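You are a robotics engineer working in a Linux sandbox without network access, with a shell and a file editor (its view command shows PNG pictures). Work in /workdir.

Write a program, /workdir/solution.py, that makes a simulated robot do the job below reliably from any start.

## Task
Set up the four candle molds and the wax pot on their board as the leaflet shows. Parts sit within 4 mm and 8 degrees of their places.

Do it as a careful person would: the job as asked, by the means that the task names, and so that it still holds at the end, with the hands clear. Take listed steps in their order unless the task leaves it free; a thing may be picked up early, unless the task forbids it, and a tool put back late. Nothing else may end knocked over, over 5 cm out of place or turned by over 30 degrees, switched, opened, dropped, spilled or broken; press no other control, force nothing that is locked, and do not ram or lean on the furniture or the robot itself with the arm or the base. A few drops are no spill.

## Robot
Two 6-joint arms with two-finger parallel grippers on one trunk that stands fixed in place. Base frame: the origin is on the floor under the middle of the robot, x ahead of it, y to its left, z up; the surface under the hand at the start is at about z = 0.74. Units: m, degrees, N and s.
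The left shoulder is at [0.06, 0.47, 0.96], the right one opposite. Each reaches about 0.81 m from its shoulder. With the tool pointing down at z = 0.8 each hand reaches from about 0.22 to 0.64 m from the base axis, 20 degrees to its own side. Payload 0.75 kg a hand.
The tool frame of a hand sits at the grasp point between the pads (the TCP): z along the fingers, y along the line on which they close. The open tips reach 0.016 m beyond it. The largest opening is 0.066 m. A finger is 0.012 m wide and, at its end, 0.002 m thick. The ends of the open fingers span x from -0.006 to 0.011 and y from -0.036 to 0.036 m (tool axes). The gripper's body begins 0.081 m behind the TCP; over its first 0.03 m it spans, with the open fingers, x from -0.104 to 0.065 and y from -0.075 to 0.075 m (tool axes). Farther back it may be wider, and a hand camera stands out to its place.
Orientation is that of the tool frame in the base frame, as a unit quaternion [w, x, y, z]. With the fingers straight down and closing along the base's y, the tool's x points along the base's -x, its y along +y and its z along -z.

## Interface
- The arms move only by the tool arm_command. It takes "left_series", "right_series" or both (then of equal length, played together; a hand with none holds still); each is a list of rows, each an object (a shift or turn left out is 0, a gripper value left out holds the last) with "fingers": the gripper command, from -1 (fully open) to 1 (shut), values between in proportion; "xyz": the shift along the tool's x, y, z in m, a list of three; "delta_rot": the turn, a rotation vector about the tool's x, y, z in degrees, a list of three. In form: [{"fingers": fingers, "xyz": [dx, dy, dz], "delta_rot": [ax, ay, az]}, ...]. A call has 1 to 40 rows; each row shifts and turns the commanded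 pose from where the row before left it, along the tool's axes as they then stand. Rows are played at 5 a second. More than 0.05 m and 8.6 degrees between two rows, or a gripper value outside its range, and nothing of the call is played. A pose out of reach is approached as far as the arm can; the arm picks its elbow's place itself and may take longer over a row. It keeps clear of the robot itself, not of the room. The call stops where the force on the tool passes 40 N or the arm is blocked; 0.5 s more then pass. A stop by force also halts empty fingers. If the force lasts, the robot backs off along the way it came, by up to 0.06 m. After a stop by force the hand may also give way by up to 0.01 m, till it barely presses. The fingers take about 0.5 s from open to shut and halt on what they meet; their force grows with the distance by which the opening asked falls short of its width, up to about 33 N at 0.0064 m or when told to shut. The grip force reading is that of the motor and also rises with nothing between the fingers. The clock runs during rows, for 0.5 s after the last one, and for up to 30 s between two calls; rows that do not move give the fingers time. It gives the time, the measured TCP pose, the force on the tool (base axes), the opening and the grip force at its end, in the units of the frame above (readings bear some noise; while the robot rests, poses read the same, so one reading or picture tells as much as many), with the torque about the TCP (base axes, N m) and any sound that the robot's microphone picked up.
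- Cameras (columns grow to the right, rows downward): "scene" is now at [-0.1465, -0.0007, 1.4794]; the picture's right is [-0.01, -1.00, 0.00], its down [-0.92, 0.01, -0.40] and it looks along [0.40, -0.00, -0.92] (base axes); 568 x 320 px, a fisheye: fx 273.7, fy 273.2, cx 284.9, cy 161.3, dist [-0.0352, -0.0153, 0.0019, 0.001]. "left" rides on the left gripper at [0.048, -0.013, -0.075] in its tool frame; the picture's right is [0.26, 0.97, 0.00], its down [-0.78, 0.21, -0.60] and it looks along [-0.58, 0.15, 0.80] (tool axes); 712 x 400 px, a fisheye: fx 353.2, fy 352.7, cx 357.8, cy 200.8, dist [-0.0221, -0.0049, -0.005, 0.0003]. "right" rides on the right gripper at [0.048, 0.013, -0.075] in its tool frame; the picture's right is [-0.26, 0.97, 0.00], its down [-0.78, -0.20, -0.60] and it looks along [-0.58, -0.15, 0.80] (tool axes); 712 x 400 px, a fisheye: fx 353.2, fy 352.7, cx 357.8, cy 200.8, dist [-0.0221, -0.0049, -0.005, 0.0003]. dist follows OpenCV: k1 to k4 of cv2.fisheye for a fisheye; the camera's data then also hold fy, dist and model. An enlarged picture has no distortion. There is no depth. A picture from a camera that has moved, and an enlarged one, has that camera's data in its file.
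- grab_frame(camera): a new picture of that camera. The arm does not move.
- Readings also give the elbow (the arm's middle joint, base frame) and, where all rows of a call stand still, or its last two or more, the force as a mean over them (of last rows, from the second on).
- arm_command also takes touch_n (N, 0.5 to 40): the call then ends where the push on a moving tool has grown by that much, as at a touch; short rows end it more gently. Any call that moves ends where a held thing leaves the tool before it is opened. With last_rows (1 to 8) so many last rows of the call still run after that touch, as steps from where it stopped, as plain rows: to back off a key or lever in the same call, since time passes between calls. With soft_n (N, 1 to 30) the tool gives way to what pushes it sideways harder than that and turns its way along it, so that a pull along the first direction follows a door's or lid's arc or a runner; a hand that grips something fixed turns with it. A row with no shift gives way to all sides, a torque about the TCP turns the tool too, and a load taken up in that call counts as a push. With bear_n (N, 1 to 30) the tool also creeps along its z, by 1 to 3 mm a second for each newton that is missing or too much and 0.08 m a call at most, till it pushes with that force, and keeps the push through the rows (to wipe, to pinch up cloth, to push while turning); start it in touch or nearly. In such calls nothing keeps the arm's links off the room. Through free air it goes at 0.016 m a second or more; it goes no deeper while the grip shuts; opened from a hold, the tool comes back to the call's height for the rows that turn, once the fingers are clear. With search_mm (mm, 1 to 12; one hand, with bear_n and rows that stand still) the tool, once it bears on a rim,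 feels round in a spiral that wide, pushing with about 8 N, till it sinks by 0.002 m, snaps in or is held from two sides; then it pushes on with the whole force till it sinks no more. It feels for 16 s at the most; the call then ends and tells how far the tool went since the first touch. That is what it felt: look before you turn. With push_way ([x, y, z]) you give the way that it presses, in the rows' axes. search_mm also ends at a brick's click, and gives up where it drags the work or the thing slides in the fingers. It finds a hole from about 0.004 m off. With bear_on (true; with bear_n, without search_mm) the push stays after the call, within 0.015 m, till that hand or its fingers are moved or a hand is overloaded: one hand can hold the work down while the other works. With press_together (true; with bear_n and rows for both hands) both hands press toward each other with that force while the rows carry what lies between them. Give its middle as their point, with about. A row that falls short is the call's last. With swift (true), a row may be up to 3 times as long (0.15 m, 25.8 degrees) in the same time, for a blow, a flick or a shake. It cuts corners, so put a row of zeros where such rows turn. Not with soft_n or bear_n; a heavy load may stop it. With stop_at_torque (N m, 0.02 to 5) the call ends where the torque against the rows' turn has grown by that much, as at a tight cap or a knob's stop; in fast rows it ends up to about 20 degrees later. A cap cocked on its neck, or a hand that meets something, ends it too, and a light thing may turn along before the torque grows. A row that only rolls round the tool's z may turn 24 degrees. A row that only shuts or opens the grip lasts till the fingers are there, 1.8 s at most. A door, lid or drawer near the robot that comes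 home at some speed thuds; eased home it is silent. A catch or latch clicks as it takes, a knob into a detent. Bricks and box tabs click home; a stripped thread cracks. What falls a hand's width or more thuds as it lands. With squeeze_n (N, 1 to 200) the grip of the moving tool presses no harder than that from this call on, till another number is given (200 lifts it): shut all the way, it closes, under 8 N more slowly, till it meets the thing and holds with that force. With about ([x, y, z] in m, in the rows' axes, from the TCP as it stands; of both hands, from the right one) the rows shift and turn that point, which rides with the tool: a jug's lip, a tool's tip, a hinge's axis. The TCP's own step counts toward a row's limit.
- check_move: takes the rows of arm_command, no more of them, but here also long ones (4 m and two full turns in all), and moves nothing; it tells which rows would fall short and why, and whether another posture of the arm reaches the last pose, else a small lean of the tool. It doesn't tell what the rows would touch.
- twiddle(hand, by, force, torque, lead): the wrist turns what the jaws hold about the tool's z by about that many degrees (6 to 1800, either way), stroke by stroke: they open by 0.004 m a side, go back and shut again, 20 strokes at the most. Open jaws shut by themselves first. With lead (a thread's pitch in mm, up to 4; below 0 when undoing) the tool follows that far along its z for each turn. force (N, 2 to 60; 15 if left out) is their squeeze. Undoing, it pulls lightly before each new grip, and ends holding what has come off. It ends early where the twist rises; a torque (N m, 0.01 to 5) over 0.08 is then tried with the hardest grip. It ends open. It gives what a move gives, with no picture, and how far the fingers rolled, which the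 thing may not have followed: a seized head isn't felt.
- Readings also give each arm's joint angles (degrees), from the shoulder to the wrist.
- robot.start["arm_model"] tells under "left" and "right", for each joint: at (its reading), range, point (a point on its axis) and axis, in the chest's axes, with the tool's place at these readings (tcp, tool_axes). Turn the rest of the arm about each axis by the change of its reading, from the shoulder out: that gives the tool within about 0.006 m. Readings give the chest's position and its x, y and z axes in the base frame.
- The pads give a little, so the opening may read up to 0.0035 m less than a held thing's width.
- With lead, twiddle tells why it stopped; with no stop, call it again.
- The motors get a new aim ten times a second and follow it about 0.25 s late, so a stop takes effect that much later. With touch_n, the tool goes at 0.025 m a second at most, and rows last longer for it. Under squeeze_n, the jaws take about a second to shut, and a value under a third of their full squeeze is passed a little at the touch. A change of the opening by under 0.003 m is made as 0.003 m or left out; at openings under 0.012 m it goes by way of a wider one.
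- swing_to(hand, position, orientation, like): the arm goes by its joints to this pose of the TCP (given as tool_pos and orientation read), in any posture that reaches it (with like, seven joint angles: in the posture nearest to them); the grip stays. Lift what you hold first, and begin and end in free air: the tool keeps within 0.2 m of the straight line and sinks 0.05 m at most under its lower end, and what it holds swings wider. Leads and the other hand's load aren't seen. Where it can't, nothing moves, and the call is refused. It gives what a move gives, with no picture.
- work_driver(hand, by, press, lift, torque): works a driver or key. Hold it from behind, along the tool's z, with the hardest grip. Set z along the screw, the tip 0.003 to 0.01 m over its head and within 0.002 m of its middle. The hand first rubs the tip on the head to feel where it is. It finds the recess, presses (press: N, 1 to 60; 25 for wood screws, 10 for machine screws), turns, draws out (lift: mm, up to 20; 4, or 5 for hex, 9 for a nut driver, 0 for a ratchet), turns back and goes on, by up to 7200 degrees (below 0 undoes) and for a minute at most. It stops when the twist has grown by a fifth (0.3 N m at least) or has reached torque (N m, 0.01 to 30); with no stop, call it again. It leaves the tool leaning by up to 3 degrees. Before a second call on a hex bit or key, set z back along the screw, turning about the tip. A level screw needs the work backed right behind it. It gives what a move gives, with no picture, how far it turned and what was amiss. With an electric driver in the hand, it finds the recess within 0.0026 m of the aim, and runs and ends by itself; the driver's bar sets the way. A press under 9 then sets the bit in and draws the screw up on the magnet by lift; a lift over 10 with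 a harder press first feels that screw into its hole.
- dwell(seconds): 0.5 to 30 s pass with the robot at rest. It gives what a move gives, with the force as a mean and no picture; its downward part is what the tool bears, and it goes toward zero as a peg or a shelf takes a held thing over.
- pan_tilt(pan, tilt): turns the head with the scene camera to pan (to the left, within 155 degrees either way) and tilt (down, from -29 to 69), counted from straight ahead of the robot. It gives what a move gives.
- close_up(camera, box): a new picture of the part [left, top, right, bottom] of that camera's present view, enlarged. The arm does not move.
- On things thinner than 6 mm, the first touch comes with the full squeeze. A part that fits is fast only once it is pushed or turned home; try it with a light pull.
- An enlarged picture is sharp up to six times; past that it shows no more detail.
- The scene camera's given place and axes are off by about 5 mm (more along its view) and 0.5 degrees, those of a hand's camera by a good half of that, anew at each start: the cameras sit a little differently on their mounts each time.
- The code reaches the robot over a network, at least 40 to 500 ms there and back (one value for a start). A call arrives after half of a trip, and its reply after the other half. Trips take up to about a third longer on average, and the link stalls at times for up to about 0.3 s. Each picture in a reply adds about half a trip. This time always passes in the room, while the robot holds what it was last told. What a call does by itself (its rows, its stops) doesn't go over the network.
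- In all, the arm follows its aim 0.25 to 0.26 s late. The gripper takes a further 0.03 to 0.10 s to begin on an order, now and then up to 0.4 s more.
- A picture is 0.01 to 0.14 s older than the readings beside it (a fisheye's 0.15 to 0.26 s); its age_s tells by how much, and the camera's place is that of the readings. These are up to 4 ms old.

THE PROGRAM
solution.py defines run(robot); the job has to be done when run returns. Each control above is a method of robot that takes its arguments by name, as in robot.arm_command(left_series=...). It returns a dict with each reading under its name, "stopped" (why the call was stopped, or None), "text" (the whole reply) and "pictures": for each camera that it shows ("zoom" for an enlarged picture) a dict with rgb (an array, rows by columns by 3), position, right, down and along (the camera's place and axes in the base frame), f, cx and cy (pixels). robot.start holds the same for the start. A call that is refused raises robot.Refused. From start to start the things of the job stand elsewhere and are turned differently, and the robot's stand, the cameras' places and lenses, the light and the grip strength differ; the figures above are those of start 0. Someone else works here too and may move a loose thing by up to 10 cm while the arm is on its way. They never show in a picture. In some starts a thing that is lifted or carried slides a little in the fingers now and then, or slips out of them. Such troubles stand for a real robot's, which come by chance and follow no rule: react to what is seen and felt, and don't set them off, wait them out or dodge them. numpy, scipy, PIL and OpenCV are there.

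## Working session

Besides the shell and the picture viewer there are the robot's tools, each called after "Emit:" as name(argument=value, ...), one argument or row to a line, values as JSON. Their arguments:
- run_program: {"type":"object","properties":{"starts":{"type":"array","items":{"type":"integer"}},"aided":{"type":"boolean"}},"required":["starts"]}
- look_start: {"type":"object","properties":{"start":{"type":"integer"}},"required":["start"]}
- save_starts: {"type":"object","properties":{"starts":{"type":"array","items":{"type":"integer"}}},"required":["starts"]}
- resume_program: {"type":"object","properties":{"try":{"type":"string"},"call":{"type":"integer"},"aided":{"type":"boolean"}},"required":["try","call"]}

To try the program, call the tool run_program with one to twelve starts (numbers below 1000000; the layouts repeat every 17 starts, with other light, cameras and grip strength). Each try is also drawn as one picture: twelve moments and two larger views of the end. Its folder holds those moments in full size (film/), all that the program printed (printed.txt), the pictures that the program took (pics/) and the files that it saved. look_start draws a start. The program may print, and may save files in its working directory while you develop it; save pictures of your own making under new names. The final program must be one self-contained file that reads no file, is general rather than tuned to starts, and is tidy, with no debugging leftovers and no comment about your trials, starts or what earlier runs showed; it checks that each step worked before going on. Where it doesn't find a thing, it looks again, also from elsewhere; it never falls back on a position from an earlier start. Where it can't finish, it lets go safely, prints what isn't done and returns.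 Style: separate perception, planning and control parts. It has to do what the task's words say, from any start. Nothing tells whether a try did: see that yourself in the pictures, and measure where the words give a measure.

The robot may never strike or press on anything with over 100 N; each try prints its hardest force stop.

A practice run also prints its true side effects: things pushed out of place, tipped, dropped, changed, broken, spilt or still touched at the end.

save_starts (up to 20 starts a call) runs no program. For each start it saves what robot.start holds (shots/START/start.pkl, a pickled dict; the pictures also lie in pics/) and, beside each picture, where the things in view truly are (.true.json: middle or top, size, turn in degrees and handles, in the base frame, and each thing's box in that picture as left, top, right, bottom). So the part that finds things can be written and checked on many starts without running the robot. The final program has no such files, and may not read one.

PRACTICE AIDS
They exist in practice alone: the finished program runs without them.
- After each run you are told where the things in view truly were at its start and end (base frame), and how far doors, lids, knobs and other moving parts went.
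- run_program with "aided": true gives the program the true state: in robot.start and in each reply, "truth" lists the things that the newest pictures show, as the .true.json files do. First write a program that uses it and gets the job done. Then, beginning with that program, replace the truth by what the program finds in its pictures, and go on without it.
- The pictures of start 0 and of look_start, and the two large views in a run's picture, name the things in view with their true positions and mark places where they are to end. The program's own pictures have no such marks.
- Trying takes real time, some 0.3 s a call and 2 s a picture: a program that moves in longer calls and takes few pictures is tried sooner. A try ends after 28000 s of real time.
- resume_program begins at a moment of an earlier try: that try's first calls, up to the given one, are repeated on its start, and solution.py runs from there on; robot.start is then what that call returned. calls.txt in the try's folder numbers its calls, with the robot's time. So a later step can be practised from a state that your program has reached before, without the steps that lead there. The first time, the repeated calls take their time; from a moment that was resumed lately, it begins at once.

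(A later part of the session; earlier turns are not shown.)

Emit:
run_program(
  starts=[200,201,202,203],
)

```text
start 200: the program ran to its end; ended at 1203 s after 547 calls; force stops 0; side effects: none; picture: runs/046_start200/film.png
truly, at the start (base frame, m): mold board middle [0.49, -0.05, 0.757], turned -90.0 degrees; floor seal middle [0.317, 0.042, 0.748], turned -18.0 degrees; side panel middle [0.489, 0.355, 0.794], turned -3.0 degrees; side panel middle [0.486, 0.313, 0.794], turned -3.0 degrees; side panel middle [0.484, 0.271, 0.794], turned -3.0 degrees; side panel middle [0.481, 0.229, 0.794], turned -3.0 degrees; clamp collar middle [0.338, 0.133, 0.752], turned -97.0 degrees; long bridge middle [0.614, 0.284, 0.749], turned -77.0 degrees; long wick pin middle [0.348, 0.306, 0.801], turned -82.0 degrees; votive mold middle [0.345, -0.42, 0.765], turned 154.0 degrees; short wick pin middle [0.639, 0.092, 0.78], turned 60.0 degrees; wick bar middle [0.383, -0.162, 0.749], turned 96.0 degrees; votive mold middle [0.667, -0.429, 0.765], turned -38.0 degrees; short wick pin middle [0.375, -0.239, 0.78], turned -98.0 degrees; wick bar middle [0.413, -0.012, 0.749], turned 80.0 degrees; votive mold middle [0.555, -0.554, 0.765], turned -15.0 degrees
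truly, at the end (base frame, m): mold board middle [0.49, -0.05, 0.757], turned -90.0 degrees; floor seal middle [0.49, 0.1, 0.776], turned 0.0 degrees; side panel middle [0.463, 0.1, 0.798], turned -90.0 degrees; side panel middle [0.49, 0.127, 0.798], turned 0.0 degrees; side panel middle [0.517, 0.1, 0.798], turned -90.0 degrees; side panel middle [0.49, 0.073, 0.798], turned 0.0 degrees; clamp collar middle [0.49, 0.1, 0.85], turned 0.0 degrees; long bridge middle [0.49, 0.101, 0.857], turned -90.0 degrees; long wick pin middle [0.489, 0.101, 0.831], turned 165.0 degrees; votive mold middle [0.49, 0.013, 0.773], turned 107.0 degrees; short wick pin middle [0.489, 0.014, 0.792], turned 104.0 degrees; wick bar middle [0.49, -0.057, 0.803], turned 0.0 degrees; votive mold middle [0.49, -0.056, 0.773], turned 7.0 degrees; short wick pin middle [0.49, -0.124, 0.792], turned -99.0 degrees; wick bar middle [0.49, 0.013, 0.803], turned 180.0 degrees; votive mold middle [0.489, -0.125, 0.773], turned 75.0 degrees
Placed a floor seal.
Placed a wide panel.
Placed a wide panel.
Placed a narrow panel.
Placed a narrow panel.
Placed a collar.
Placed a bridge.
Placed a long wick pin.
Placed a votive mold.
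Placed a votive mold.
Placed a votive mold.
Placed a short wick pin.
Placed a short wick pin.
Placed a short wick pin.
Placed a wick bar.
Placed a wick bar.
Placed a wick bar.
Placed a wax pot.
All parts are in place.

start 201: the program ran to its end; ended at 1314 s after 549 calls; force stops 0; side effects: none; picture: runs/046_start201/film.png
truly, at the start (base frame, m): mold board middle [0.482, 0.01, 0.757], turned -88.0 degrees; floor seal middle [0.368, 0.076, 0.748], turned 28.0 degrees; side panel middle [0.586, 0.415, 0.794], turned -12.0 degrees; side panel middle [0.577, 0.374, 0.794], turned -12.0 degrees; side panel middle [0.568, 0.333, 0.794], turned -12.0 degrees; side panel middle [0.56, 0.292, 0.794], turned -12.0 degrees; clamp collar middle [0.344, 0.226, 0.752], turned 83.0 degrees; long bridge middle [0.61, 0.174, 0.749], turned 67.0 degrees; long wick pin middle [0.359, 0.415, 0.801], turned -124.0 degrees; votive mold middle [0.44, -0.297, 0.765], turned -75.0 degrees; short wick pin middle [0.362, -0.208, 0.78], turned -87.0 degrees; wick bar middle [0.516, -0.481, 0.749], turned 36.0 degrees; votive mold middle [0.334, -0.374, 0.765], turned -55.0 degrees; short wick pin middle [0.334, -0.058, 0.78], turned -17.0 degrees; wick bar middle [0.429, -0.42, 0.749], turned 45.0 degrees; votive mold middle [0.553, -0.348, 0.765], turned -127.0 degrees
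truly, at the end (base frame, m): mold board middle [0.482, 0.01, 0.757], turned -88.0 degrees; floor seal middle [0.477, 0.161, 0.776], turned 2.0 degrees; side panel middle [0.45, 0.16, 0.798], turned -88.0 degrees; side panel middle [0.476, 0.188, 0.798], turned 2.0 degrees; side panel middle [0.504, 0.161, 0.798], turned -88.0 degrees; side panel middle [0.478, 0.133, 0.798], turned 2.0 degrees; clamp collar middle [0.477, 0.161, 0.85], turned -178.0 degrees; long bridge middle [0.478, 0.161, 0.857], turned 92.0 degrees; long wick pin middle [0.478, 0.161, 0.831], turned -163.0 degrees; votive mold middle [0.48, 0.072, 0.773], turned -118.0 degrees; short wick pin middle [0.485, -0.063, 0.792], turned -158.0 degrees; wick bar middle [0.484, -0.063, 0.803], turned 2.0 degrees; votive mold middle [0.485, -0.063, 0.773], turned -128.0 degrees; short wick pin middle [0.48, 0.071, 0.792], turned 45.0 degrees; wick bar middle [0.481, 0.004, 0.803], turned -178.0 degrees; votive mold middle [0.481, 0.004, 0.773], turned -141.0 degrees
Placed a floor seal.
Placed a wide panel.
Placed a wide panel.
Placed a narrow panel.
Placed a narrow panel.
Placed a collar.
Placed a bridge.
Placed a long wick pin.
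Placed a votive mold.
Placed a votive mold.
Placed a votive mold.
Placed a short wick pin.
Placed a short wick pin.
Placed a short wick pin.
Placed a wick bar.
Placed a wick bar.
Placed a wick bar.
Placed a wax pot.
All parts are in place.

start 202: the program ran to its end; ended at 1533 s after 652 calls; force stops 0; side effects: none; picture: runs/046_start202/film.png
truly, at the start (base frame, m): mold board middle [0.533, 0.114, 0.757], turned -90.0 degrees; floor seal middle [0.431, 0.183, 0.748], turned 146.0 degrees; side panel middle [0.522, 0.514, 0.794], turned 3.0 degrees; side panel middle [0.525, 0.472, 0.794], turned 3.0 degrees; side panel middle [0.527, 0.43, 0.794], turned 3.0 degrees; side panel middle [0.529, 0.388, 0.794], turned 3.0 degrees; clamp collar middle [0.488, 0.616, 0.752], turned -110.0 degrees; long bridge middle [0.746, 0.375, 0.749], turned -156.0 degrees; long wick pin middle [0.395, 0.44, 0.801], turned -79.0 degrees; votive mold middle [0.407, -0.35, 0.765], turned 7.0 degrees; short wick pin middle [0.45, -0.137, 0.78], turned 107.0 degrees; wick bar middle [0.577, -0.211, 0.749], turned -87.0 degrees; votive mold middle [0.552, -0.285, 0.765], turned 177.0 degrees; short wick pin middle [0.431, 0.364, 0.78], turned -96.0 degrees; wick bar middle [0.632, -0.054, 0.749], turned -48.0 degrees; votive mold middle [0.574, -0.137, 0.765], turned -3.0 degrees
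truly, at the end (base frame, m): mold board middle [0.534, 0.114, 0.757], turned -90.0 degrees; floor seal middle [0.534, 0.265, 0.776], turned 90.0 degrees; side panel middle [0.506, 0.264, 0.798], turned -90.0 degrees; side panel middle [0.534, 0.292, 0.798], turned 0.0 degrees; side panel middle [0.561, 0.264, 0.798], turned -90.0 degrees; side panel middle [0.534, 0.237, 0.798], turned 0.0 degrees; clamp collar middle [0.533, 0.264, 0.85], turned -180.0 degrees; long bridge middle [0.533, 0.264, 0.857], turned 90.0 degrees; long wick pin middle [0.533, 0.264, 0.831], turned -105.0 degrees; votive mold middle [0.534, 0.04, 0.773], turned -53.0 degrees; short wick pin middle [0.534, 0.041, 0.792], turned -11.0 degrees; wick bar middle [0.534, 0.04, 0.803], turned 180.0 degrees; votive mold middle [0.534, 0.109, 0.773], turned -167.0 degrees; short wick pin middle [0.534, 0.176, 0.792], turned -65.0 degrees; wick bar middle [0.535, 0.176, 0.803], turned 0.0 degrees; votive mold middle [0.534, 0.177, 0.773], turned 148.0 degrees
Setback: the floor seal isn't where it was.
Placed a floor seal.
Placed a wide panel.
Placed a wide panel.
Placed a narrow panel.
Placed a narrow panel.
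Placed a collar.
Placed a bridge.
Placed a long wick pin.
Placed a votive mold.
Placed a votive mold.
Placed a votive mold.
Placed a short wick pin.
Placed a short wick pin.
Placed a short wick pin.
Placed a wick bar.
Placed a wick bar.
Placed a wick bar.
Setback: the wax pot has slid far in the fingers.
Placed a wax pot.
All parts are in place.

start 203: the program ran to its end; ended at 1210 s after 527 calls; force stops 0; side effects: none; picture: runs/046_start203/film.png
truly, at the start (base frame, m): mold board middle [0.446, -0.045, 0.757], turned -89.0 degrees; floor seal middle [0.327, 0.014, 0.748], turned 139.0 degrees; side panel middle [0.408, 0.356, 0.794], turned 1.0 degrees; side panel middle [0.408, 0.314, 0.794], turned 1.0 degrees; side panel middle [0.409, 0.272, 0.794], turned 1.0 degrees; side panel middle [0.409, 0.23, 0.794], turned 1.0 degrees; clamp collar middle [0.326, 0.131, 0.752], turned -101.0 degrees; long bridge middle [0.619, 0.282, 0.749], turned -84.0 degrees; long wick pin middle [0.31, 0.297, 0.801], turned -107.0 degrees; votive mold middle [0.45, -0.315, 0.765], turned -15.0 degrees; short wick pin middle [0.355, -0.277, 0.78], turned -29.0 degrees; wick bar middle [0.266, -0.123, 0.749], turned 101.0 degrees; votive mold middle [0.589, -0.493, 0.765], turned 113.0 degrees; short wick pin middle [0.338, -0.111, 0.78], turned 120.0 degrees; wick bar middle [0.375, -0.366, 0.749], turned 120.0 degrees; votive mold middle [0.276, -0.377, 0.765], turned -108.0 degrees
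truly, at the end (base frame, m): mold board middle [0.446, -0.044, 0.757], turned -89.0 degrees; floor seal middle [0.443, 0.106, 0.776], turned -179.0 degrees; side panel middle [0.416, 0.105, 0.798], turned -89.0 degrees; side panel middle [0.443, 0.133, 0.798], turned 1.0 degrees; side panel middle [0.471, 0.106, 0.798], turned -89.0 degrees; side panel middle [0.445, 0.078, 0.798], turned 1.0 degrees; clamp collar middle [0.443, 0.106, 0.85], turned -89.0 degrees; long bridge middle [0.443, 0.106, 0.857], turned -89.0 degrees; long wick pin middle [0.444, 0.105, 0.831], turned -119.0 degrees; votive mold middle [0.445, 0.017, 0.773], turned 119.0 degrees; short wick pin middle [0.447, -0.118, 0.792], turned -133.0 degrees; wick bar middle [0.445, 0.017, 0.803], turned 1.0 degrees; votive mold middle [0.447, -0.119, 0.773], turned 159.0 degrees; short wick pin middle [0.445, 0.018, 0.792], turned -149.0 degrees; wick bar middle [0.445, -0.052, 0.803], turned 1.0 degrees; votive mold middle [0.445, -0.052, 0.773], turned 162.0 degrees
Placed a floor seal.
Placed a wide panel.
Placed a wide panel.
Placed a narrow panel.
Placed a narrow panel.
Placed a collar.
Placed a bridge.
Placed a long wick pin.
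Placed a votive mold.
Placed a votive mold.
Placed a votive mold.
Placed a short wick pin.
Placed a short wick pin.
Placed a short wick pin.
Placed a wick bar.
Placed a wick bar.
Placed a wick bar.
Placed a wax pot.
All parts are in place.
```

```bash
cd /workdir/runs; ls 046_start200 046_start200/film; ls 046_start200/pics | tail -4; cat > ../tools/endv.py <<'E'
import sys,glob,cv2,numpy as np
rows=[]
for d in sorted(sum((glob.glob('/workdir/runs/%s*'%p) for p in sys.argv[1].split(',')),[])):
    z=cv2.resize(cv2.imread(sorted(glob.glob(d+'/pics/*_zoom.png'))[-1]),(300,300),interpolation=cv2.INTER_AREA)
    f=cv2.imread(d+'/film.png')[620:980,0:640]
    s=cv2.imread(sorted(glob.glob(d+'/film/*'))[-1]) if 0 else None
    cv2.putText(z,d.split('start')[-1],(5,22),0,0.8,(0,255,255),2);rows.append(z)
while len(rows)%4: rows.append(rows[0]*0)
cv2.imwrite('/workdir/view/a.png',np.vstack([np.hstack(rows[i:i+4]) for i in range(0,len(rows),4)]))
E
python3 ../tools/endv.py 046
```

```text
046_start200:
calls.txt
film
film.png
pics
printed.txt
solution.py

046_start200/film:
00_0s.png
01_56s.png
02_93s.png
03_146s.png
04_211s.png
05_299s.png
06_370s.png
07_517s.png
08_724s.png
09_945s.png
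10_1049s.png
11_1203s.png
587_zoom.json
587_zoom.png
596_zoom.json
596_zoom.png
```

View /workdir/view/a.png

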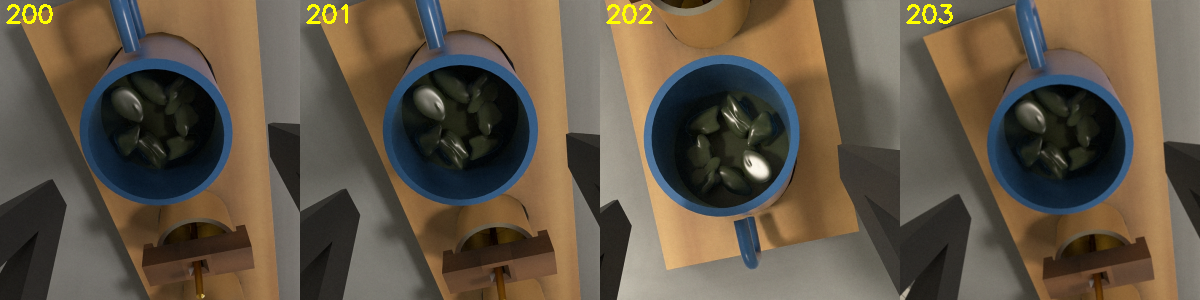

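Emit:
run_program(
  starts=[204,205,206,207,208,209,210,211],
)

```text
start 204: the program ran to its end; ended at 504 s after 194 calls; force stops 0; side effects: none; picture: runs/047_start204/film.png
truly, at the start (base frame, m): mold board middle [0.508, 0.045, 0.757], turned -84.0 degrees; floor seal middle [0.369, 0.117, 0.748], turned -171.0 degrees; side panel middle [0.502, 0.432, 0.794], turned 2.0 degrees; side panel middle [0.503, 0.39, 0.794], turned 2.0 degrees; side panel middle [0.504, 0.348, 0.794], turned 2.0 degrees; side panel middle [0.506, 0.306, 0.794], turned 2.0 degrees; clamp collar middle [0.291, 0.22, 0.752], turned -100.0 degrees; long bridge middle [0.449, 0.535, 0.749], turned -179.0 degrees; long wick pin middle [0.291, 0.44, 0.801], turned -110.0 degrees; votive mold middle [0.384, -0.288, 0.765], turned 55.0 degrees; short wick pin middle [0.364, -0.109, 0.78], turned -2.0 degrees; wick bar middle [0.318, -0.229, 0.749], turned -96.0 degrees; votive mold middle [0.528, -0.323, 0.765], turned -150.0 degrees; short wick pin middle [0.289, -0.152, 0.78], turned -134.0 degrees; wick bar middle [0.425, -0.409, 0.749], turned -49.0 degrees; votive mold middle [0.489, -0.219, 0.765], turned 165.0 degrees
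truly, at the end (base frame, m): mold board middle [0.509, 0.045, 0.757], turned -84.0 degrees; floor seal middle [0.494, 0.195, 0.776], turned -174.0 degrees; side panel middle [0.467, 0.192, 0.798], turned -85.0 degrees; side panel middle [0.582, 0.392, 0.767], turned -179.0 degrees; side panel middle [0.522, 0.197, 0.798], turned -84.0 degrees; side panel middle [0.497, 0.167, 0.798], turned 6.0 degrees; clamp collar middle [0.291, 0.22, 0.752], turned -100.0 degrees; long bridge middle [0.449, 0.535, 0.749], turned -179.0 degrees; long wick pin middle [0.291, 0.44, 0.801], turned -110.0 degrees; votive mold middle [0.384, -0.288, 0.765], turned 55.0 degrees; short wick pin middle [0.364, -0.109, 0.78], turned -2.0 degrees; wick bar middle [0.318, -0.229, 0.749], turned -96.0 degrees; votive mold middle [0.528, -0.323, 0.765], turned -150.0 degrees; short wick pin middle [0.289, -0.152, 0.78], turned -134.0 degrees; wick bar middle [0.425, -0.409, 0.749], turned -49.0 degrees; votive mold middle [0.489, -0.219, 0.765], turned 165.0 degrees
Placed a floor seal.
Placed a wide panel.
Placed a wide panel.
Placed a narrow panel.
Setback: stopped in row 10 (left hand): the held thing left the tool; the commanded pose is now the measured one.
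Setback: no narrow panel is to be seen that a hand can bring to its place.
Setback: no narrow panel is to be seen that a hand can bring to its place.
Setback: no narrow panel is to be seen that a hand can bring to its place.
Setback: no narrow panel is to be seen that a hand can bring to its place.
Setback: no narrow panel is to be seen that a hand can bring to its place.
Setback: no narrow panel is to be seen that a hand can bring to its place.
Setback: no narrow panel is to be seen that a hand can bring to its place.
Setback: no narrow panel is to be seen that a hand can bring to its place.
Setback: no narrow panel is to be seen that a hand can bring to its place.
Setback: no narrow panel is to be seen that a hand can bring to its place.
Setback: no narrow panel is to be seen that a hand can bring to its place.
Giving up: too many setbacks.
Not in place: 1 x narrow panel, 1 x collar, 1 x bridge, 1 x long wick pin, 3 x votive mold, 3 x short wick pin, 3 x wick bar, 1 x wax pot

start 205: the program ran to its end; ended at 1081 s after 505 calls; force stops 0; side effects: none; picture: runs/047_start205/film.png
truly, at the start (base frame, m): mold board middle [0.503, -0.039, 0.757], turned -92.0 degrees; floor seal middle [0.393, -0.047, 0.748], turned -55.0 degrees; side panel middle [0.497, 0.382, 0.794], turned -16.0 degrees; side panel middle [0.485, 0.342, 0.794], turned -16.0 degrees; side panel middle [0.473, 0.302, 0.794], turned -16.0 degrees; side panel middle [0.461, 0.261, 0.794], turned -16.0 degrees; clamp collar middle [0.354, 0.15, 0.752], turned 56.0 degrees; long bridge middle [0.604, 0.271, 0.749], turned -76.0 degrees; long wick pin middle [0.349, 0.328, 0.801], turned -116.0 degrees; votive mold middle [0.607, -0.305, 0.765], turned 132.0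 degrees; short wick pin middle [0.312, 0.017, 0.78], turned 155.0 degrees; wick bar middle [0.386, -0.234, 0.749], turned -147.0 degrees; votive mold middle [0.488, -0.562, 0.765], turned -113.0 degrees; short wick pin middle [0.405, -0.131, 0.78], turned -47.0 degrees; wick bar middle [0.349, -0.451, 0.749], turned 83.0 degrees; votive mold middle [0.512, -0.306, 0.765], turned -113.0 degrees
truly, at the end (base frame, m): mold board middle [0.504, -0.039, 0.757], turned -92.0 degrees; floor seal middle [0.508, 0.112, 0.776], turned -2.0 degrees; side panel middle [0.481, 0.112, 0.798], turned -92.0 degrees; side panel middle [0.509, 0.139, 0.798], turned -2.0 degrees; side panel middle [0.535, 0.111, 0.798], turned 88.0 degrees; side panel middle [0.507, 0.084, 0.798], turned -2.0 degrees; clamp collar middle [0.509, 0.111, 0.85], turned -2.0 degrees; long bridge middle [0.509, 0.111, 0.857], turned -92.0 degrees; long wick pin middle [0.509, 0.11, 0.831], turned 148.0 degrees; votive mold middle [0.506, 0.023, 0.773], turned 85.0 degrees; short wick pin middle [0.503, -0.045, 0.792], turned 139.0 degrees; wick bar middle [0.506, 0.023, 0.803], turned -2.0 degrees; votive mold middle [0.502, -0.112, 0.773], turned 111.0 degrees; short wick pin middle [0.502, -0.112, 0.792], turned -47.0 degrees; wick bar middle [0.502, -0.113, 0.803], turned 178.0 degrees; votive mold middle [0.503, -0.045, 0.773], turned 171.0 degrees
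Placed a floor seal.
Placed a wide panel.
Placed a wide panel.
Placed a narrow panel.
Placed a narrow panel.
Placed a collar.
Placed a bridge.
Placed a long wick pin.
Setback: the votive mold isn't where it was.
Placed a votive mold.
Placed a votive mold.
Placed a votive mold.
Placed a short wick pin.
Placed a short wick pin.
Placed a short wick pin.
Placed a wick bar.
Placed a wick bar.
Placed a wick bar.
Placed a wax pot.
All parts are in place.

start 206: the program ran to its end; ended at 1128 s after 515 calls; force stops 0; side effects: none; picture: runs/047_start206/film.png
truly, at the start (base frame, m): mold board middle [0.44, 0.1, 0.757], turned -90.0 degrees; floor seal middle [0.345, 0.08, 0.748], turned 91.0 degrees; side panel middle [0.498, 0.536, 0.794], turned 7.0 degrees; side panel middle [0.503, 0.494, 0.794], turned 7.0 degrees; side panel middle [0.508, 0.452, 0.794], turned 7.0 degrees; side panel middle [0.513, 0.41, 0.794], turned 7.0 degrees; clamp collar middle [0.337, 0.298, 0.752], turned -88.0 degrees; long bridge middle [0.547, 0.286, 0.749], turned -55.0 degrees; long wick pin middle [0.343, 0.406, 0.801], turned -71.0 degrees; votive mold middle [0.447, -0.142, 0.765], turned -102.0 degrees; short wick pin middle [0.268, -0.014, 0.78], turned 155.0 degrees; wick bar middle [0.359, -0.287, 0.749], turned 53.0 degrees; votive mold middle [0.329, -0.395, 0.765], turned -23.0 degrees; short wick pin middle [0.326, 0.211, 0.78], turned -177.0 degrees; wick bar middle [0.298, -0.143, 0.749], turned 66.0 degrees; votive mold middle [0.343, -0.03, 0.765], turned -77.0 degrees
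truly, at the end (base frame, m): mold board middle [0.44, 0.1, 0.757], turned -90.0 degrees; floor seal middle [0.44, 0.25, 0.776], turned 90.0 degrees; side panel middle [0.413, 0.25, 0.798], turned -90.0 degrees; side panel middle [0.441, 0.277, 0.798], turned 0.0 degrees; side panel middle [0.467, 0.25, 0.798], turned -90.0 degrees; side panel middle [0.44, 0.223, 0.798], turned 0.0 degrees; clamp collar middle [0.44, 0.25, 0.85], turned -90.0 degrees; long bridge middle [0.44, 0.251, 0.857], turned -90.0 degrees; long wick pin middle [0.439, 0.251, 0.831], turned 120.0 degrees; votive mold middle [0.441, 0.095, 0.773], turned 16.0 degrees; short wick pin middle [0.442, 0.095, 0.792], turned -176.0 degrees; wick bar middle [0.44, 0.027, 0.803], turned 180.0 degrees; votive mold middle [0.44, 0.026, 0.773], turned 127.0 degrees; short wick pin middle [0.44, 0.163, 0.792], turned -14.0 degrees; wick bar middle [0.44, 0.162, 0.803], turned 0.0 degrees; votive mold middle [0.44, 0.162, 0.773], turned 43.0 degrees
Placed a floor seal.
Placed a wide panel.
Placed a wide panel.
Placed a narrow panel.
Placed a narrow panel.
Placed a collar.
Placed a bridge.
Placed a long wick pin.
Placed a votive mold.
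Placed a votive mold.
Placed a votive mold.
Placed a short wick pin.
Placed a short wick pin.
Placed a short wick pin.
Placed a wick bar.
Placed a wick bar.
Placed a wick bar.
Placed a wax pot.
All parts are in place.

start 207: the program ran to its end; ended at 1385 s after 621 calls; force stops 0; side effects: none; picture: runs/047_start207/film.png
truly, at the start (base frame, m): mold board middle [0.487, 0.039, 0.757], turned -88.0 degrees; floor seal middle [0.38, 0.127, 0.748], turned -91.0 degrees; side panel middle [0.581, 0.428, 0.794], turned -33.0 degrees; side panel middle [0.558, 0.393, 0.794], turned -33.0 degrees; side panel middle [0.536, 0.357, 0.794], turned -33.0 degrees; side panel middle [0.513, 0.322, 0.794], turned -33.0 degrees; clamp collar middle [0.353, 0.215, 0.752], turned -62.0 degrees; long bridge middle [0.29, 0.32, 0.749], turned 63.0 degrees; long wick pin middle [0.355, 0.476, 0.801], turned -78.0 degrees; votive mold middle [0.301, -0.186, 0.765], turned -66.0 degrees; short wick pin middle [0.364, 0.031, 0.78], turned 55.0 degrees; wick bar middle [0.325, -0.12, 0.749], turned 4.0 degrees; votive mold middle [0.397, -0.284, 0.765], turned 116.0 degrees; short wick pin middle [0.283, -0.073, 0.78], turned -109.0 degrees; wick bar middle [0.306, -0.441, 0.749], turned -12.0 degrees; votive mold middle [0.321, -0.342, 0.765], turned 92.0 degrees
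truly, at the end (base frame, m): mold board middle [0.487, 0.039, 0.757], turned -88.0 degrees; floor seal middle [0.482, 0.189, 0.776], turned -88.0 degrees; side panel middle [0.455, 0.188, 0.798], turned -88.0 degrees; side panel middle [0.482, 0.216, 0.798], turned 2.0 degrees; side panel middle [0.509, 0.19, 0.798], turned -88.0 degrees; side panel middle [0.483, 0.161, 0.798], turned 2.0 degrees; clamp collar middle [0.482, 0.189, 0.85], turned 2.0 degrees; long bridge middle [0.482, 0.189, 0.857], turned -88.0 degrees; long wick pin middle [0.482, 0.19, 0.831], turned -133.0 degrees; votive mold middle [0.484, 0.102, 0.773], turned 72.0 degrees; short wick pin middle [0.483, 0.102, 0.792], turned 57.0 degrees; wick bar middle [0.483, 0.102, 0.803], turned -178.0 degrees; votive mold middle [0.487, 0.033, 0.773], turned 58.0 degrees; short wick pin middle [0.487, 0.033, 0.792], turned -92.0 degrees; wick bar middle [0.488, -0.036, 0.803], turned -178.0 degrees; votive mold middle [0.489, -0.035, 0.773], turned -112.0 degrees
Placed a floor seal.
Setback: stopped in row 6 (left hand): the held thing left the tool; the commanded pose is now the measured one.
Placed a wide panel.
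Placed a wide panel.
Placed a narrow panel.
Placed a narrow panel.
Setback: the collar isn't where it was.
Placed a collar.
Placed a bridge.
Placed a long wick pin.
Placed a votive mold.
Placed a votive mold.
Placed a votive mold.
Placed a short wick pin.
Placed a short wick pin.
Placed a short wick pin.
Placed a wick bar.
Placed a wick bar.
Placed a wick bar.
Setback: the pot's handle isn't where it was.
Placed a wax pot.
All parts are in place.

start 208: the program ran to its end; ended at 2230 s after 905 calls; force stops 0; side effects: none; picture: runs/047_start208/film.png
truly, at the start (base frame, m): mold board middle [0.604, -0.043, 0.757], turned 81.0 degrees; floor seal middle [0.458, -0.079, 0.748], turned -9.0 degrees; side panel middle [0.571, 0.384, 0.794], turned 4.0 degrees; side panel middle [0.574, 0.342, 0.794], turned 4.0 degrees; side panel middle [0.577, 0.3, 0.794], turned 4.0 degrees; side panel middle [0.58, 0.258, 0.794], turned 4.0 degrees; clamp collar middle [0.456, 0.149, 0.752], turned -99.0 degrees; long bridge middle [0.468, 0.347, 0.749], turned -150.0 degrees; long wick pin middle [0.397, 0.425, 0.801], turned -113.0 degrees; votive mold middle [0.542, -0.42, 0.765], turned 162.0 degrees; short wick pin middle [0.378, 0.163, 0.78], turned 24.0 degrees; wick bar middle [0.48, -0.364, 0.749], turned -103.0 degrees; votive mold middle [0.44, -0.215, 0.765], turned -64.0 degrees; short wick pin middle [0.478, 0.038, 0.78], turned -163.0 degrees; wick bar middle [0.407, -0.142, 0.749], turned 2.0 degrees; votive mold middle [0.517, -0.513, 0.765], turned 55.0 degrees
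truly, at the end (base frame, m): mold board middle [0.604, -0.043, 0.757], turned 81.0 degrees; floor seal middle [0.581, -0.191, 0.776], turned -99.0 degrees; side panel middle [0.554, -0.187, 0.798], turned 81.0 degrees; side panel middle [0.585, -0.164, 0.798], turned 171.0 degrees; side panel middle [0.608, -0.195, 0.798], turned -99.0 degrees; side panel middle [0.577, -0.218, 0.798], turned 171.0 degrees; clamp collar middle [0.581, -0.191, 0.85], turned -99.0 degrees; long bridge middle [0.581, -0.192, 0.857], turned -99.0 degrees; long wick pin middle [0.582, -0.191, 0.831], turned 6.0 degrees; votive mold middle [0.606, -0.037, 0.773], turned -85.0 degrees; short wick pin middle [0.614, 0.032, 0.792], turned -40.0 degrees; wick bar middle [0.594, -0.104, 0.803], turned -9.0 degrees; votive mold middle [0.615, 0.031, 0.773], turned -72.0 degrees; short wick pin middle [0.594, -0.103, 0.792], turned 97.0 degrees; wick bar middle [0.615, 0.031, 0.803], turned -8.0 degrees; votive mold middle [0.594, -0.104, 0.773], turned -93.0 degrees
Placed a floor seal.
Placed a wide panel.
Placed a wide panel.
Placed a narrow panel.
Placed a narrow panel.
Setback: the collar isn't where it was.
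Placed a collar.
Placed a bridge.
Placed a long wick pin.
Placed a votive mold.
Setback: stopped in row 10 (right hand): the held thing left the tool; the commanded pose is now the measured one.
Placed a votive mold.
Placed a votive mold.
Placed a short wick pin.
Placed a short wick pin.
Placed a short wick pin.
Placed a wick bar.
Placed a wick bar.
Placed a wick bar.
Setback: the pot's handle isn't where it was.
Placed a wax pot.
All parts are in place.

start 209: the program ran to its end; ended at 1170 s after 504 calls; force stops 0; side effects: none; picture: runs/047_start209/film.png
truly, at the start (base frame, m): mold board middle [0.431, 0.0, 0.757], turned -91.0 degrees; floor seal middle [0.571, 0.205, 0.748], turned -72.0 degrees; side panel middle [0.451, 0.411, 0.794], turned -4.0 degrees; side panel middle [0.449, 0.369, 0.794], turned -4.0 degrees; side panel middle [0.446, 0.327, 0.794], turned -4.0 degrees; side panel middle [0.444, 0.285, 0.794], turned -4.0 degrees; clamp collar middle [0.317, 0.287, 0.752], turned -100.0 degrees; long bridge middle [0.305, 0.121, 0.749], turned -123.0 degrees; long wick pin middle [0.352, 0.393, 0.801], turned -89.0 degrees; votive mold middle [0.27, -0.285, 0.765], turned 8.0 degrees; short wick pin middle [0.328, -0.112, 0.78], turned 5.0 degrees; wick bar middle [0.279, -0.18, 0.749], turned 115.0 degrees; votive mold middle [0.532, -0.125, 0.765], turned -46.0 degrees; short wick pin middle [0.556, 0.023, 0.78], turned 165.0 degrees; wick bar middle [0.508, -0.401, 0.749], turned 70.0 degrees; votive mold middle [0.494, -0.496, 0.765], turned 72.0 degrees
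truly, at the end (base frame, m): mold board middle [0.431, 0.0, 0.757], turned -91.0 degrees; floor seal middle [0.434, 0.15, 0.776], turned -91.0 degrees; side panel middle [0.407, 0.15, 0.798], turned -91.0 degrees; side panel middle [0.461, 0.149, 0.798], turned -91.0 degrees; side panel middle [0.434, 0.122, 0.798], turned -1.0 degrees; clamp collar middle [0.434, 0.15, 0.85], turned 179.0 degrees; long bridge middle [0.434, 0.149, 0.857], turned -91.0 degrees; long wick pin middle [0.434, 0.15, 0.831], turned -121.0 degrees; votive mold middle [0.432, -0.006, 0.773], turned 127.0 degrees; short wick pin middle [0.432, -0.006, 0.792], turned 66.0 degrees; wick bar middle [0.431, 0.061, 0.803], turned -1.0 degrees; votive mold middle [0.432, 0.061, 0.773], turned -2.0 degrees; short wick pin middle [0.432, 0.061, 0.792], turned -106.0 degrees; wick bar middle [0.43, -0.074, 0.803], turned -1.0 degrees; votive mold middle [0.43, -0.074, 0.773], turned 177.0 degrees; short wick pin middle [0.43, -0.074, 0.792], turned 168.0 degrees
Placed a floor seal.
Placed a wide panel.
Placed a wide panel.
Placed a narrow panel.
Placed a narrow panel.
Setback: the collar isn't where it was.
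Placed a collar.
Placed a bridge.
Placed a long wick pin.
Placed a votive mold.
Placed a votive mold.
Placed a votive mold.
Placed a short wick pin.
Placed a short wick pin.
Placed a short wick pin.
Placed a wick bar.
Placed a wick bar.
Placed a wick bar.
Placed a wax pot.
All parts are in place.

start 210: the program ran to its end; ended at 1126 s after 430 calls; force stops 0; side effects: none; picture: runs/047_start210/film.png
truly, at the start (base frame, m): mold board middle [0.54, 0.1, 0.757], turned -90.0 degrees; floor seal middle [0.378, 0.125, 0.748], turned -76.0 degrees; side panel middle [0.597, 0.51, 0.794], turned 3.0 degrees; side panel middle [0.599, 0.468, 0.794], turned 3.0 degrees; side panel middle [0.601, 0.426, 0.794], turned 3.0 degrees; side panel middle [0.604, 0.384, 0.794], turned 3.0 degrees; clamp collar middle [0.389, 0.431, 0.752], turned 90.0 degrees; long bridge middle [0.403, 0.585, 0.749], turned 25.0 degrees; long wick pin middle [0.479, 0.396, 0.801], turned -101.0 degrees; votive mold middle [0.653, -0.299, 0.765], turned 163.0 degrees; short wick pin middle [0.414, -0.064, 0.78], turned -65.0 degrees; wick bar middle [0.504, -0.174, 0.749], turned 46.0 degrees; votive mold middle [0.366, -0.195, 0.765], turned 169.0 degrees; short wick pin middle [0.653, 0.108, 0.78], turned 6.0 degrees; wick bar middle [0.592, -0.245, 0.749], turned -109.0 degrees; votive mold middle [0.518, -0.402, 0.765], turned -89.0 degrees
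truly, at the end (base frame, m): mold board middle [0.54, 0.1, 0.757], turned -90.0 degrees; floor seal middle [0.54, 0.25, 0.776], turned -90.0 degrees; side panel middle [0.512, 0.25, 0.798], turned -90.0 degrees; side panel middle [0.54, 0.278, 0.798], turned 0.0 degrees; side panel middle [0.567, 0.25, 0.798], turned -90.0 degrees; side panel middle [0.54, 0.223, 0.798], turned 0.0 degrees; clamp collar middle [0.54, 0.25, 0.85], turned 180.0 degrees; long bridge middle [0.54, 0.25, 0.857], turned 90.0 degrees; long wick pin middle [0.54, 0.25, 0.831], turned -120.0 degrees; votive mold middle [0.539, 0.025, 0.773], turned 150.0 degrees; short wick pin middle [0.414, -0.064, 0.78], turned -65.0 degrees; wick bar middle [0.504, -0.174, 0.749], turned 46.0 degrees; votive mold middle [0.54, 0.094, 0.773], turned -115.0 degrees; short wick pin middle [0.653, 0.108, 0.78], turned 6.0 degrees; wick bar middle [0.592, -0.245, 0.749], turned -109.0 degrees; votive mold middle [0.419, -0.42, 0.765], turned -52.0 degrees
Placed a floor seal.
Placed a wide panel.
Placed a wide panel.
Placed a narrow panel.
Setback: stopped in row 6 (left hand): the held thing left the tool; the commanded pose is now the measured one.
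Placed a narrow panel.
Placed a collar.
Placed a bridge.
Placed a long wick pin.
Setback: stopped in row 8 (right hand): the held thing left the tool; the commanded pose is now the measured one.
Setback: the votive mold isn't where it was.
Setback: the votive mold isn't where it was.
Placed a votive mold.
Placed a votive mold.
Setback: no votive mold is to be seen that a hand can bring to its place.
Setback: no votive mold is to be seen that a hand can bring to its place.
Setback: no votive mold is to be seen that a hand can bring to its place.
Setback: no votive mold is to be seen that a hand can bring to its place.
Setback: no votive mold is to be seen that a hand can bring to its place.
Setback: no votive mold is to be seen that a hand can bring to its place.
Setback: no votive mold is to be seen that a hand can bring to its place.
Setback: no votive mold is to be seen that a hand can bring to its place.
Setback: no votive mold is to be seen that a hand can bring to its place.
Setback: no votive mold is to be seen that a hand can bring to its place.
Setback: no votive mold is to be seen that a hand can bring to its place.
Setback: no votive mold is to be seen that a hand can bring to its place.
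Giving up: too many setbacks.
Not in place: 1 x votive mold, 3 x short wick pin, 3 x wick bar, 1 x wax pot

start 211: the program ran to its end; ended at 1788 s after 687 calls; force stops 0; side effects: none; picture: runs/047_start211/film.png
truly, at the start (base frame, m): mold board middle [0.562, -0.08, 0.757], turned -89.0 degrees; floor seal middle [0.412, -0.005, 0.748], turned -81.0 degrees; side panel middle [0.517, 0.376, 0.794], turned -1.0 degrees; side panel middle [0.517, 0.334, 0.794], turned -1.0 degrees; side panel middle [0.516, 0.292, 0.794], turned -1.0 degrees; side panel middle [0.516, 0.25, 0.794], turned -1.0 degrees; clamp collar middle [0.435, 0.093, 0.752], turned -78.0 degrees; long bridge middle [0.437, 0.226, 0.749], turned 112.0 degrees; long wick pin middle [0.432, 0.344, 0.801], turned -102.0 degrees; votive mold middle [0.723, -0.442, 0.765], turned 161.0 degrees; short wick pin middle [0.608, 0.224, 0.78], turned 165.0 degrees; wick bar middle [0.463, -0.266, 0.749], turned 20.0 degrees; votive mold middle [0.584, -0.452, 0.765], turned 4.0 degrees; short wick pin middle [0.657, -0.272, 0.78], turned -23.0 degrees; wick bar middle [0.541, -0.35, 0.749], turned -151.0 degrees; votive mold middle [0.365, -0.245, 0.765], turned -165.0 degrees
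truly, at the end (base frame, m): mold board middle [0.563, -0.08, 0.757], turned -89.0 degrees; floor seal middle [0.561, 0.07, 0.776], turned -89.0 degrees; side panel middle [0.534, 0.069, 0.798], turned -89.0 degrees; side panel middle [0.562, 0.097, 0.798], turned -180.0 degrees; side panel middle [0.589, 0.07, 0.798], turned 91.0 degrees; side panel middle [0.562, 0.042, 0.798], turned 1.0 degrees; clamp collar middle [0.561, 0.07, 0.85], turned -89.0 degrees; long bridge middle [0.562, 0.07, 0.857], turned -89.0 degrees; votive mold middle [0.563, -0.086, 0.773], turned -154.0 degrees; short wick pin middle [0.562, -0.02, 0.792], turned 88.0 degrees; wick bar middle [0.561, -0.019, 0.803], turned 179.0 degrees; votive mold middle [0.564, -0.154, 0.773], turned 78.0 degrees; short wick pin middle [0.565, -0.154, 0.792], turned -25.0 degrees; wick bar middle [0.565, -0.154, 0.803], turned -180.0 degrees; votive mold middle [0.562, -0.019, 0.773], turned -78.0 degrees; short wick pin middle [0.563, -0.085, 0.792], turned -74.0 degrees
Placed a floor seal.
Setback: the wide panel has slid far in the fingers.
Placed a wide panel.
Setback: stopped in row 4 (left hand): the held thing left the tool; the commanded pose is now the measured one.
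Placed a wide panel.
Placed a narrow panel.
Placed a narrow panel.
Placed a collar.
Placed a bridge.
Placed a long wick pin.
Placed a votive mold.
Placed a votive mold.
Placed a votive mold.
Placed a short wick pin.
Placed a short wick pin.
Placed a short wick pin.
Placed a wick bar.
Placed a wick bar.
Placed a wick bar.
Placed a wax pot.
All parts are in place.
```

```bash
cd /workdir; ls; ls runs | tail -30; wc -l src/*; cat runs/047_start204/printed.txt; cat runs/047_start210/printed.txt
```

```text
pics
runs
shots
solution.py
src
src_bak_0605
src_bak_1600
start0
tools
view
036_start116
042_start116
042_start118
042_start119
042_start121
042_start125
042_start126
043_start130
043_start133
043_start134
044_start136
044_start139
044_start154
044_start171
045_start136
045_start139
045_start155
045_start173
046_start200
046_start201
046_start202
046_start203
047_start204
047_start205
047_start206
047_start207
047_start208
047_start209
047_start210
047_start211
    21 src/00_head.py
    99 src/10_geometry.py
   130 src/20_shape.py
   109 src/21_models.py
   150 src/22_kinds.py
   374 src/30_view.py
   188 src/31_search.py
   262 src/32_eyes.py
   117 src/40_kin.py
   366 src/50_plan.py
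   157 src/60_control.py
   326 src/70_job.py
  2299 total
Placed a floor seal.
Placed a wide panel.
Placed a wide panel.
Placed a narrow panel.
Setback: stopped in row 10 (left hand): the held thing left the tool; the commanded pose is now the measured one.
Setback: no narrow panel is to be seen that a hand can bring to its place.
Setback: no narrow panel is to be seen that a hand can bring to its place.
Setback: no narrow panel is to be seen that a hand can bring to its place.
Setback: no narrow panel is to be seen that a hand can bring to its place.
Setback: no narrow panel is to be seen that a hand can bring to its place.
Setback: no narrow panel is to be seen that a hand can bring to its place.
Setback: no narrow panel is to be seen that a hand can bring to its place.
Setback: no narrow panel is to be seen that a hand can bring to its place.
Setback: no narrow panel is to be seen that a hand can bring to its place.
Setback: no narrow panel is to be seen that a hand can bring to its place.
Setback: no narrow panel is to be seen that a hand can bring to its place.
Giving up: too many setbacks.
Not in place: 1 x narrow panel, 1 x collar, 1 x bridge, 1 x long wick pin, 3 x votive mold, 3 x short wick pin, 3 x wick bar, 1 x wax pot
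Placed a floor seal.
Placed a wide panel.
Placed a wide panel.
Placed a narrow panel.
Setback: stopped in row 6 (left hand): the held thing left the tool; the commanded pose is now the measured one.
Placed a narrow panel.
Placed a collar.
Placed a bridge.
Placed a long wick pin.
Setback: stopped in row 8 (right hand): the held thing left the tool; the commanded pose is now the measured one.
Setback: the votive mold isn't where it was.
Setback: the votive mold isn't where it was.
Placed a votive mold.
Placed a votive mold.
Setback: no votive mold is to be seen that a hand can bring to its place.
Setback: no votive mold is to be seen that a hand can bring to its place.
Setback: no votive mold is to be seen that a hand can bring to its place.
Setback: no votive mold is to be seen that a hand can bring to its place.
Setback: no votive mold is to be seen that a hand can bring to its place.
Setback: no votive mold is to be seen that a hand can bring to its place.
Setback: no votive mold is to be seen that a hand can bring to its place.
Setback: no votive mold is to be seen that a hand can bring to its place.
Setback: no votive mold is to be seen that a hand can bring to its place.
Setback: no votive mold is to be seen that a hand can bring to its place.
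Setback: no votive mold is to be seen that a hand can bring to its place.
Setback: no votive mold is to be seen that a hand can bring to its place.
Giving up: too many setbacks.
Not in place: 1 x votive mold, 3 x short wick pin, 3 x wick bar, 1 x wax pot
```

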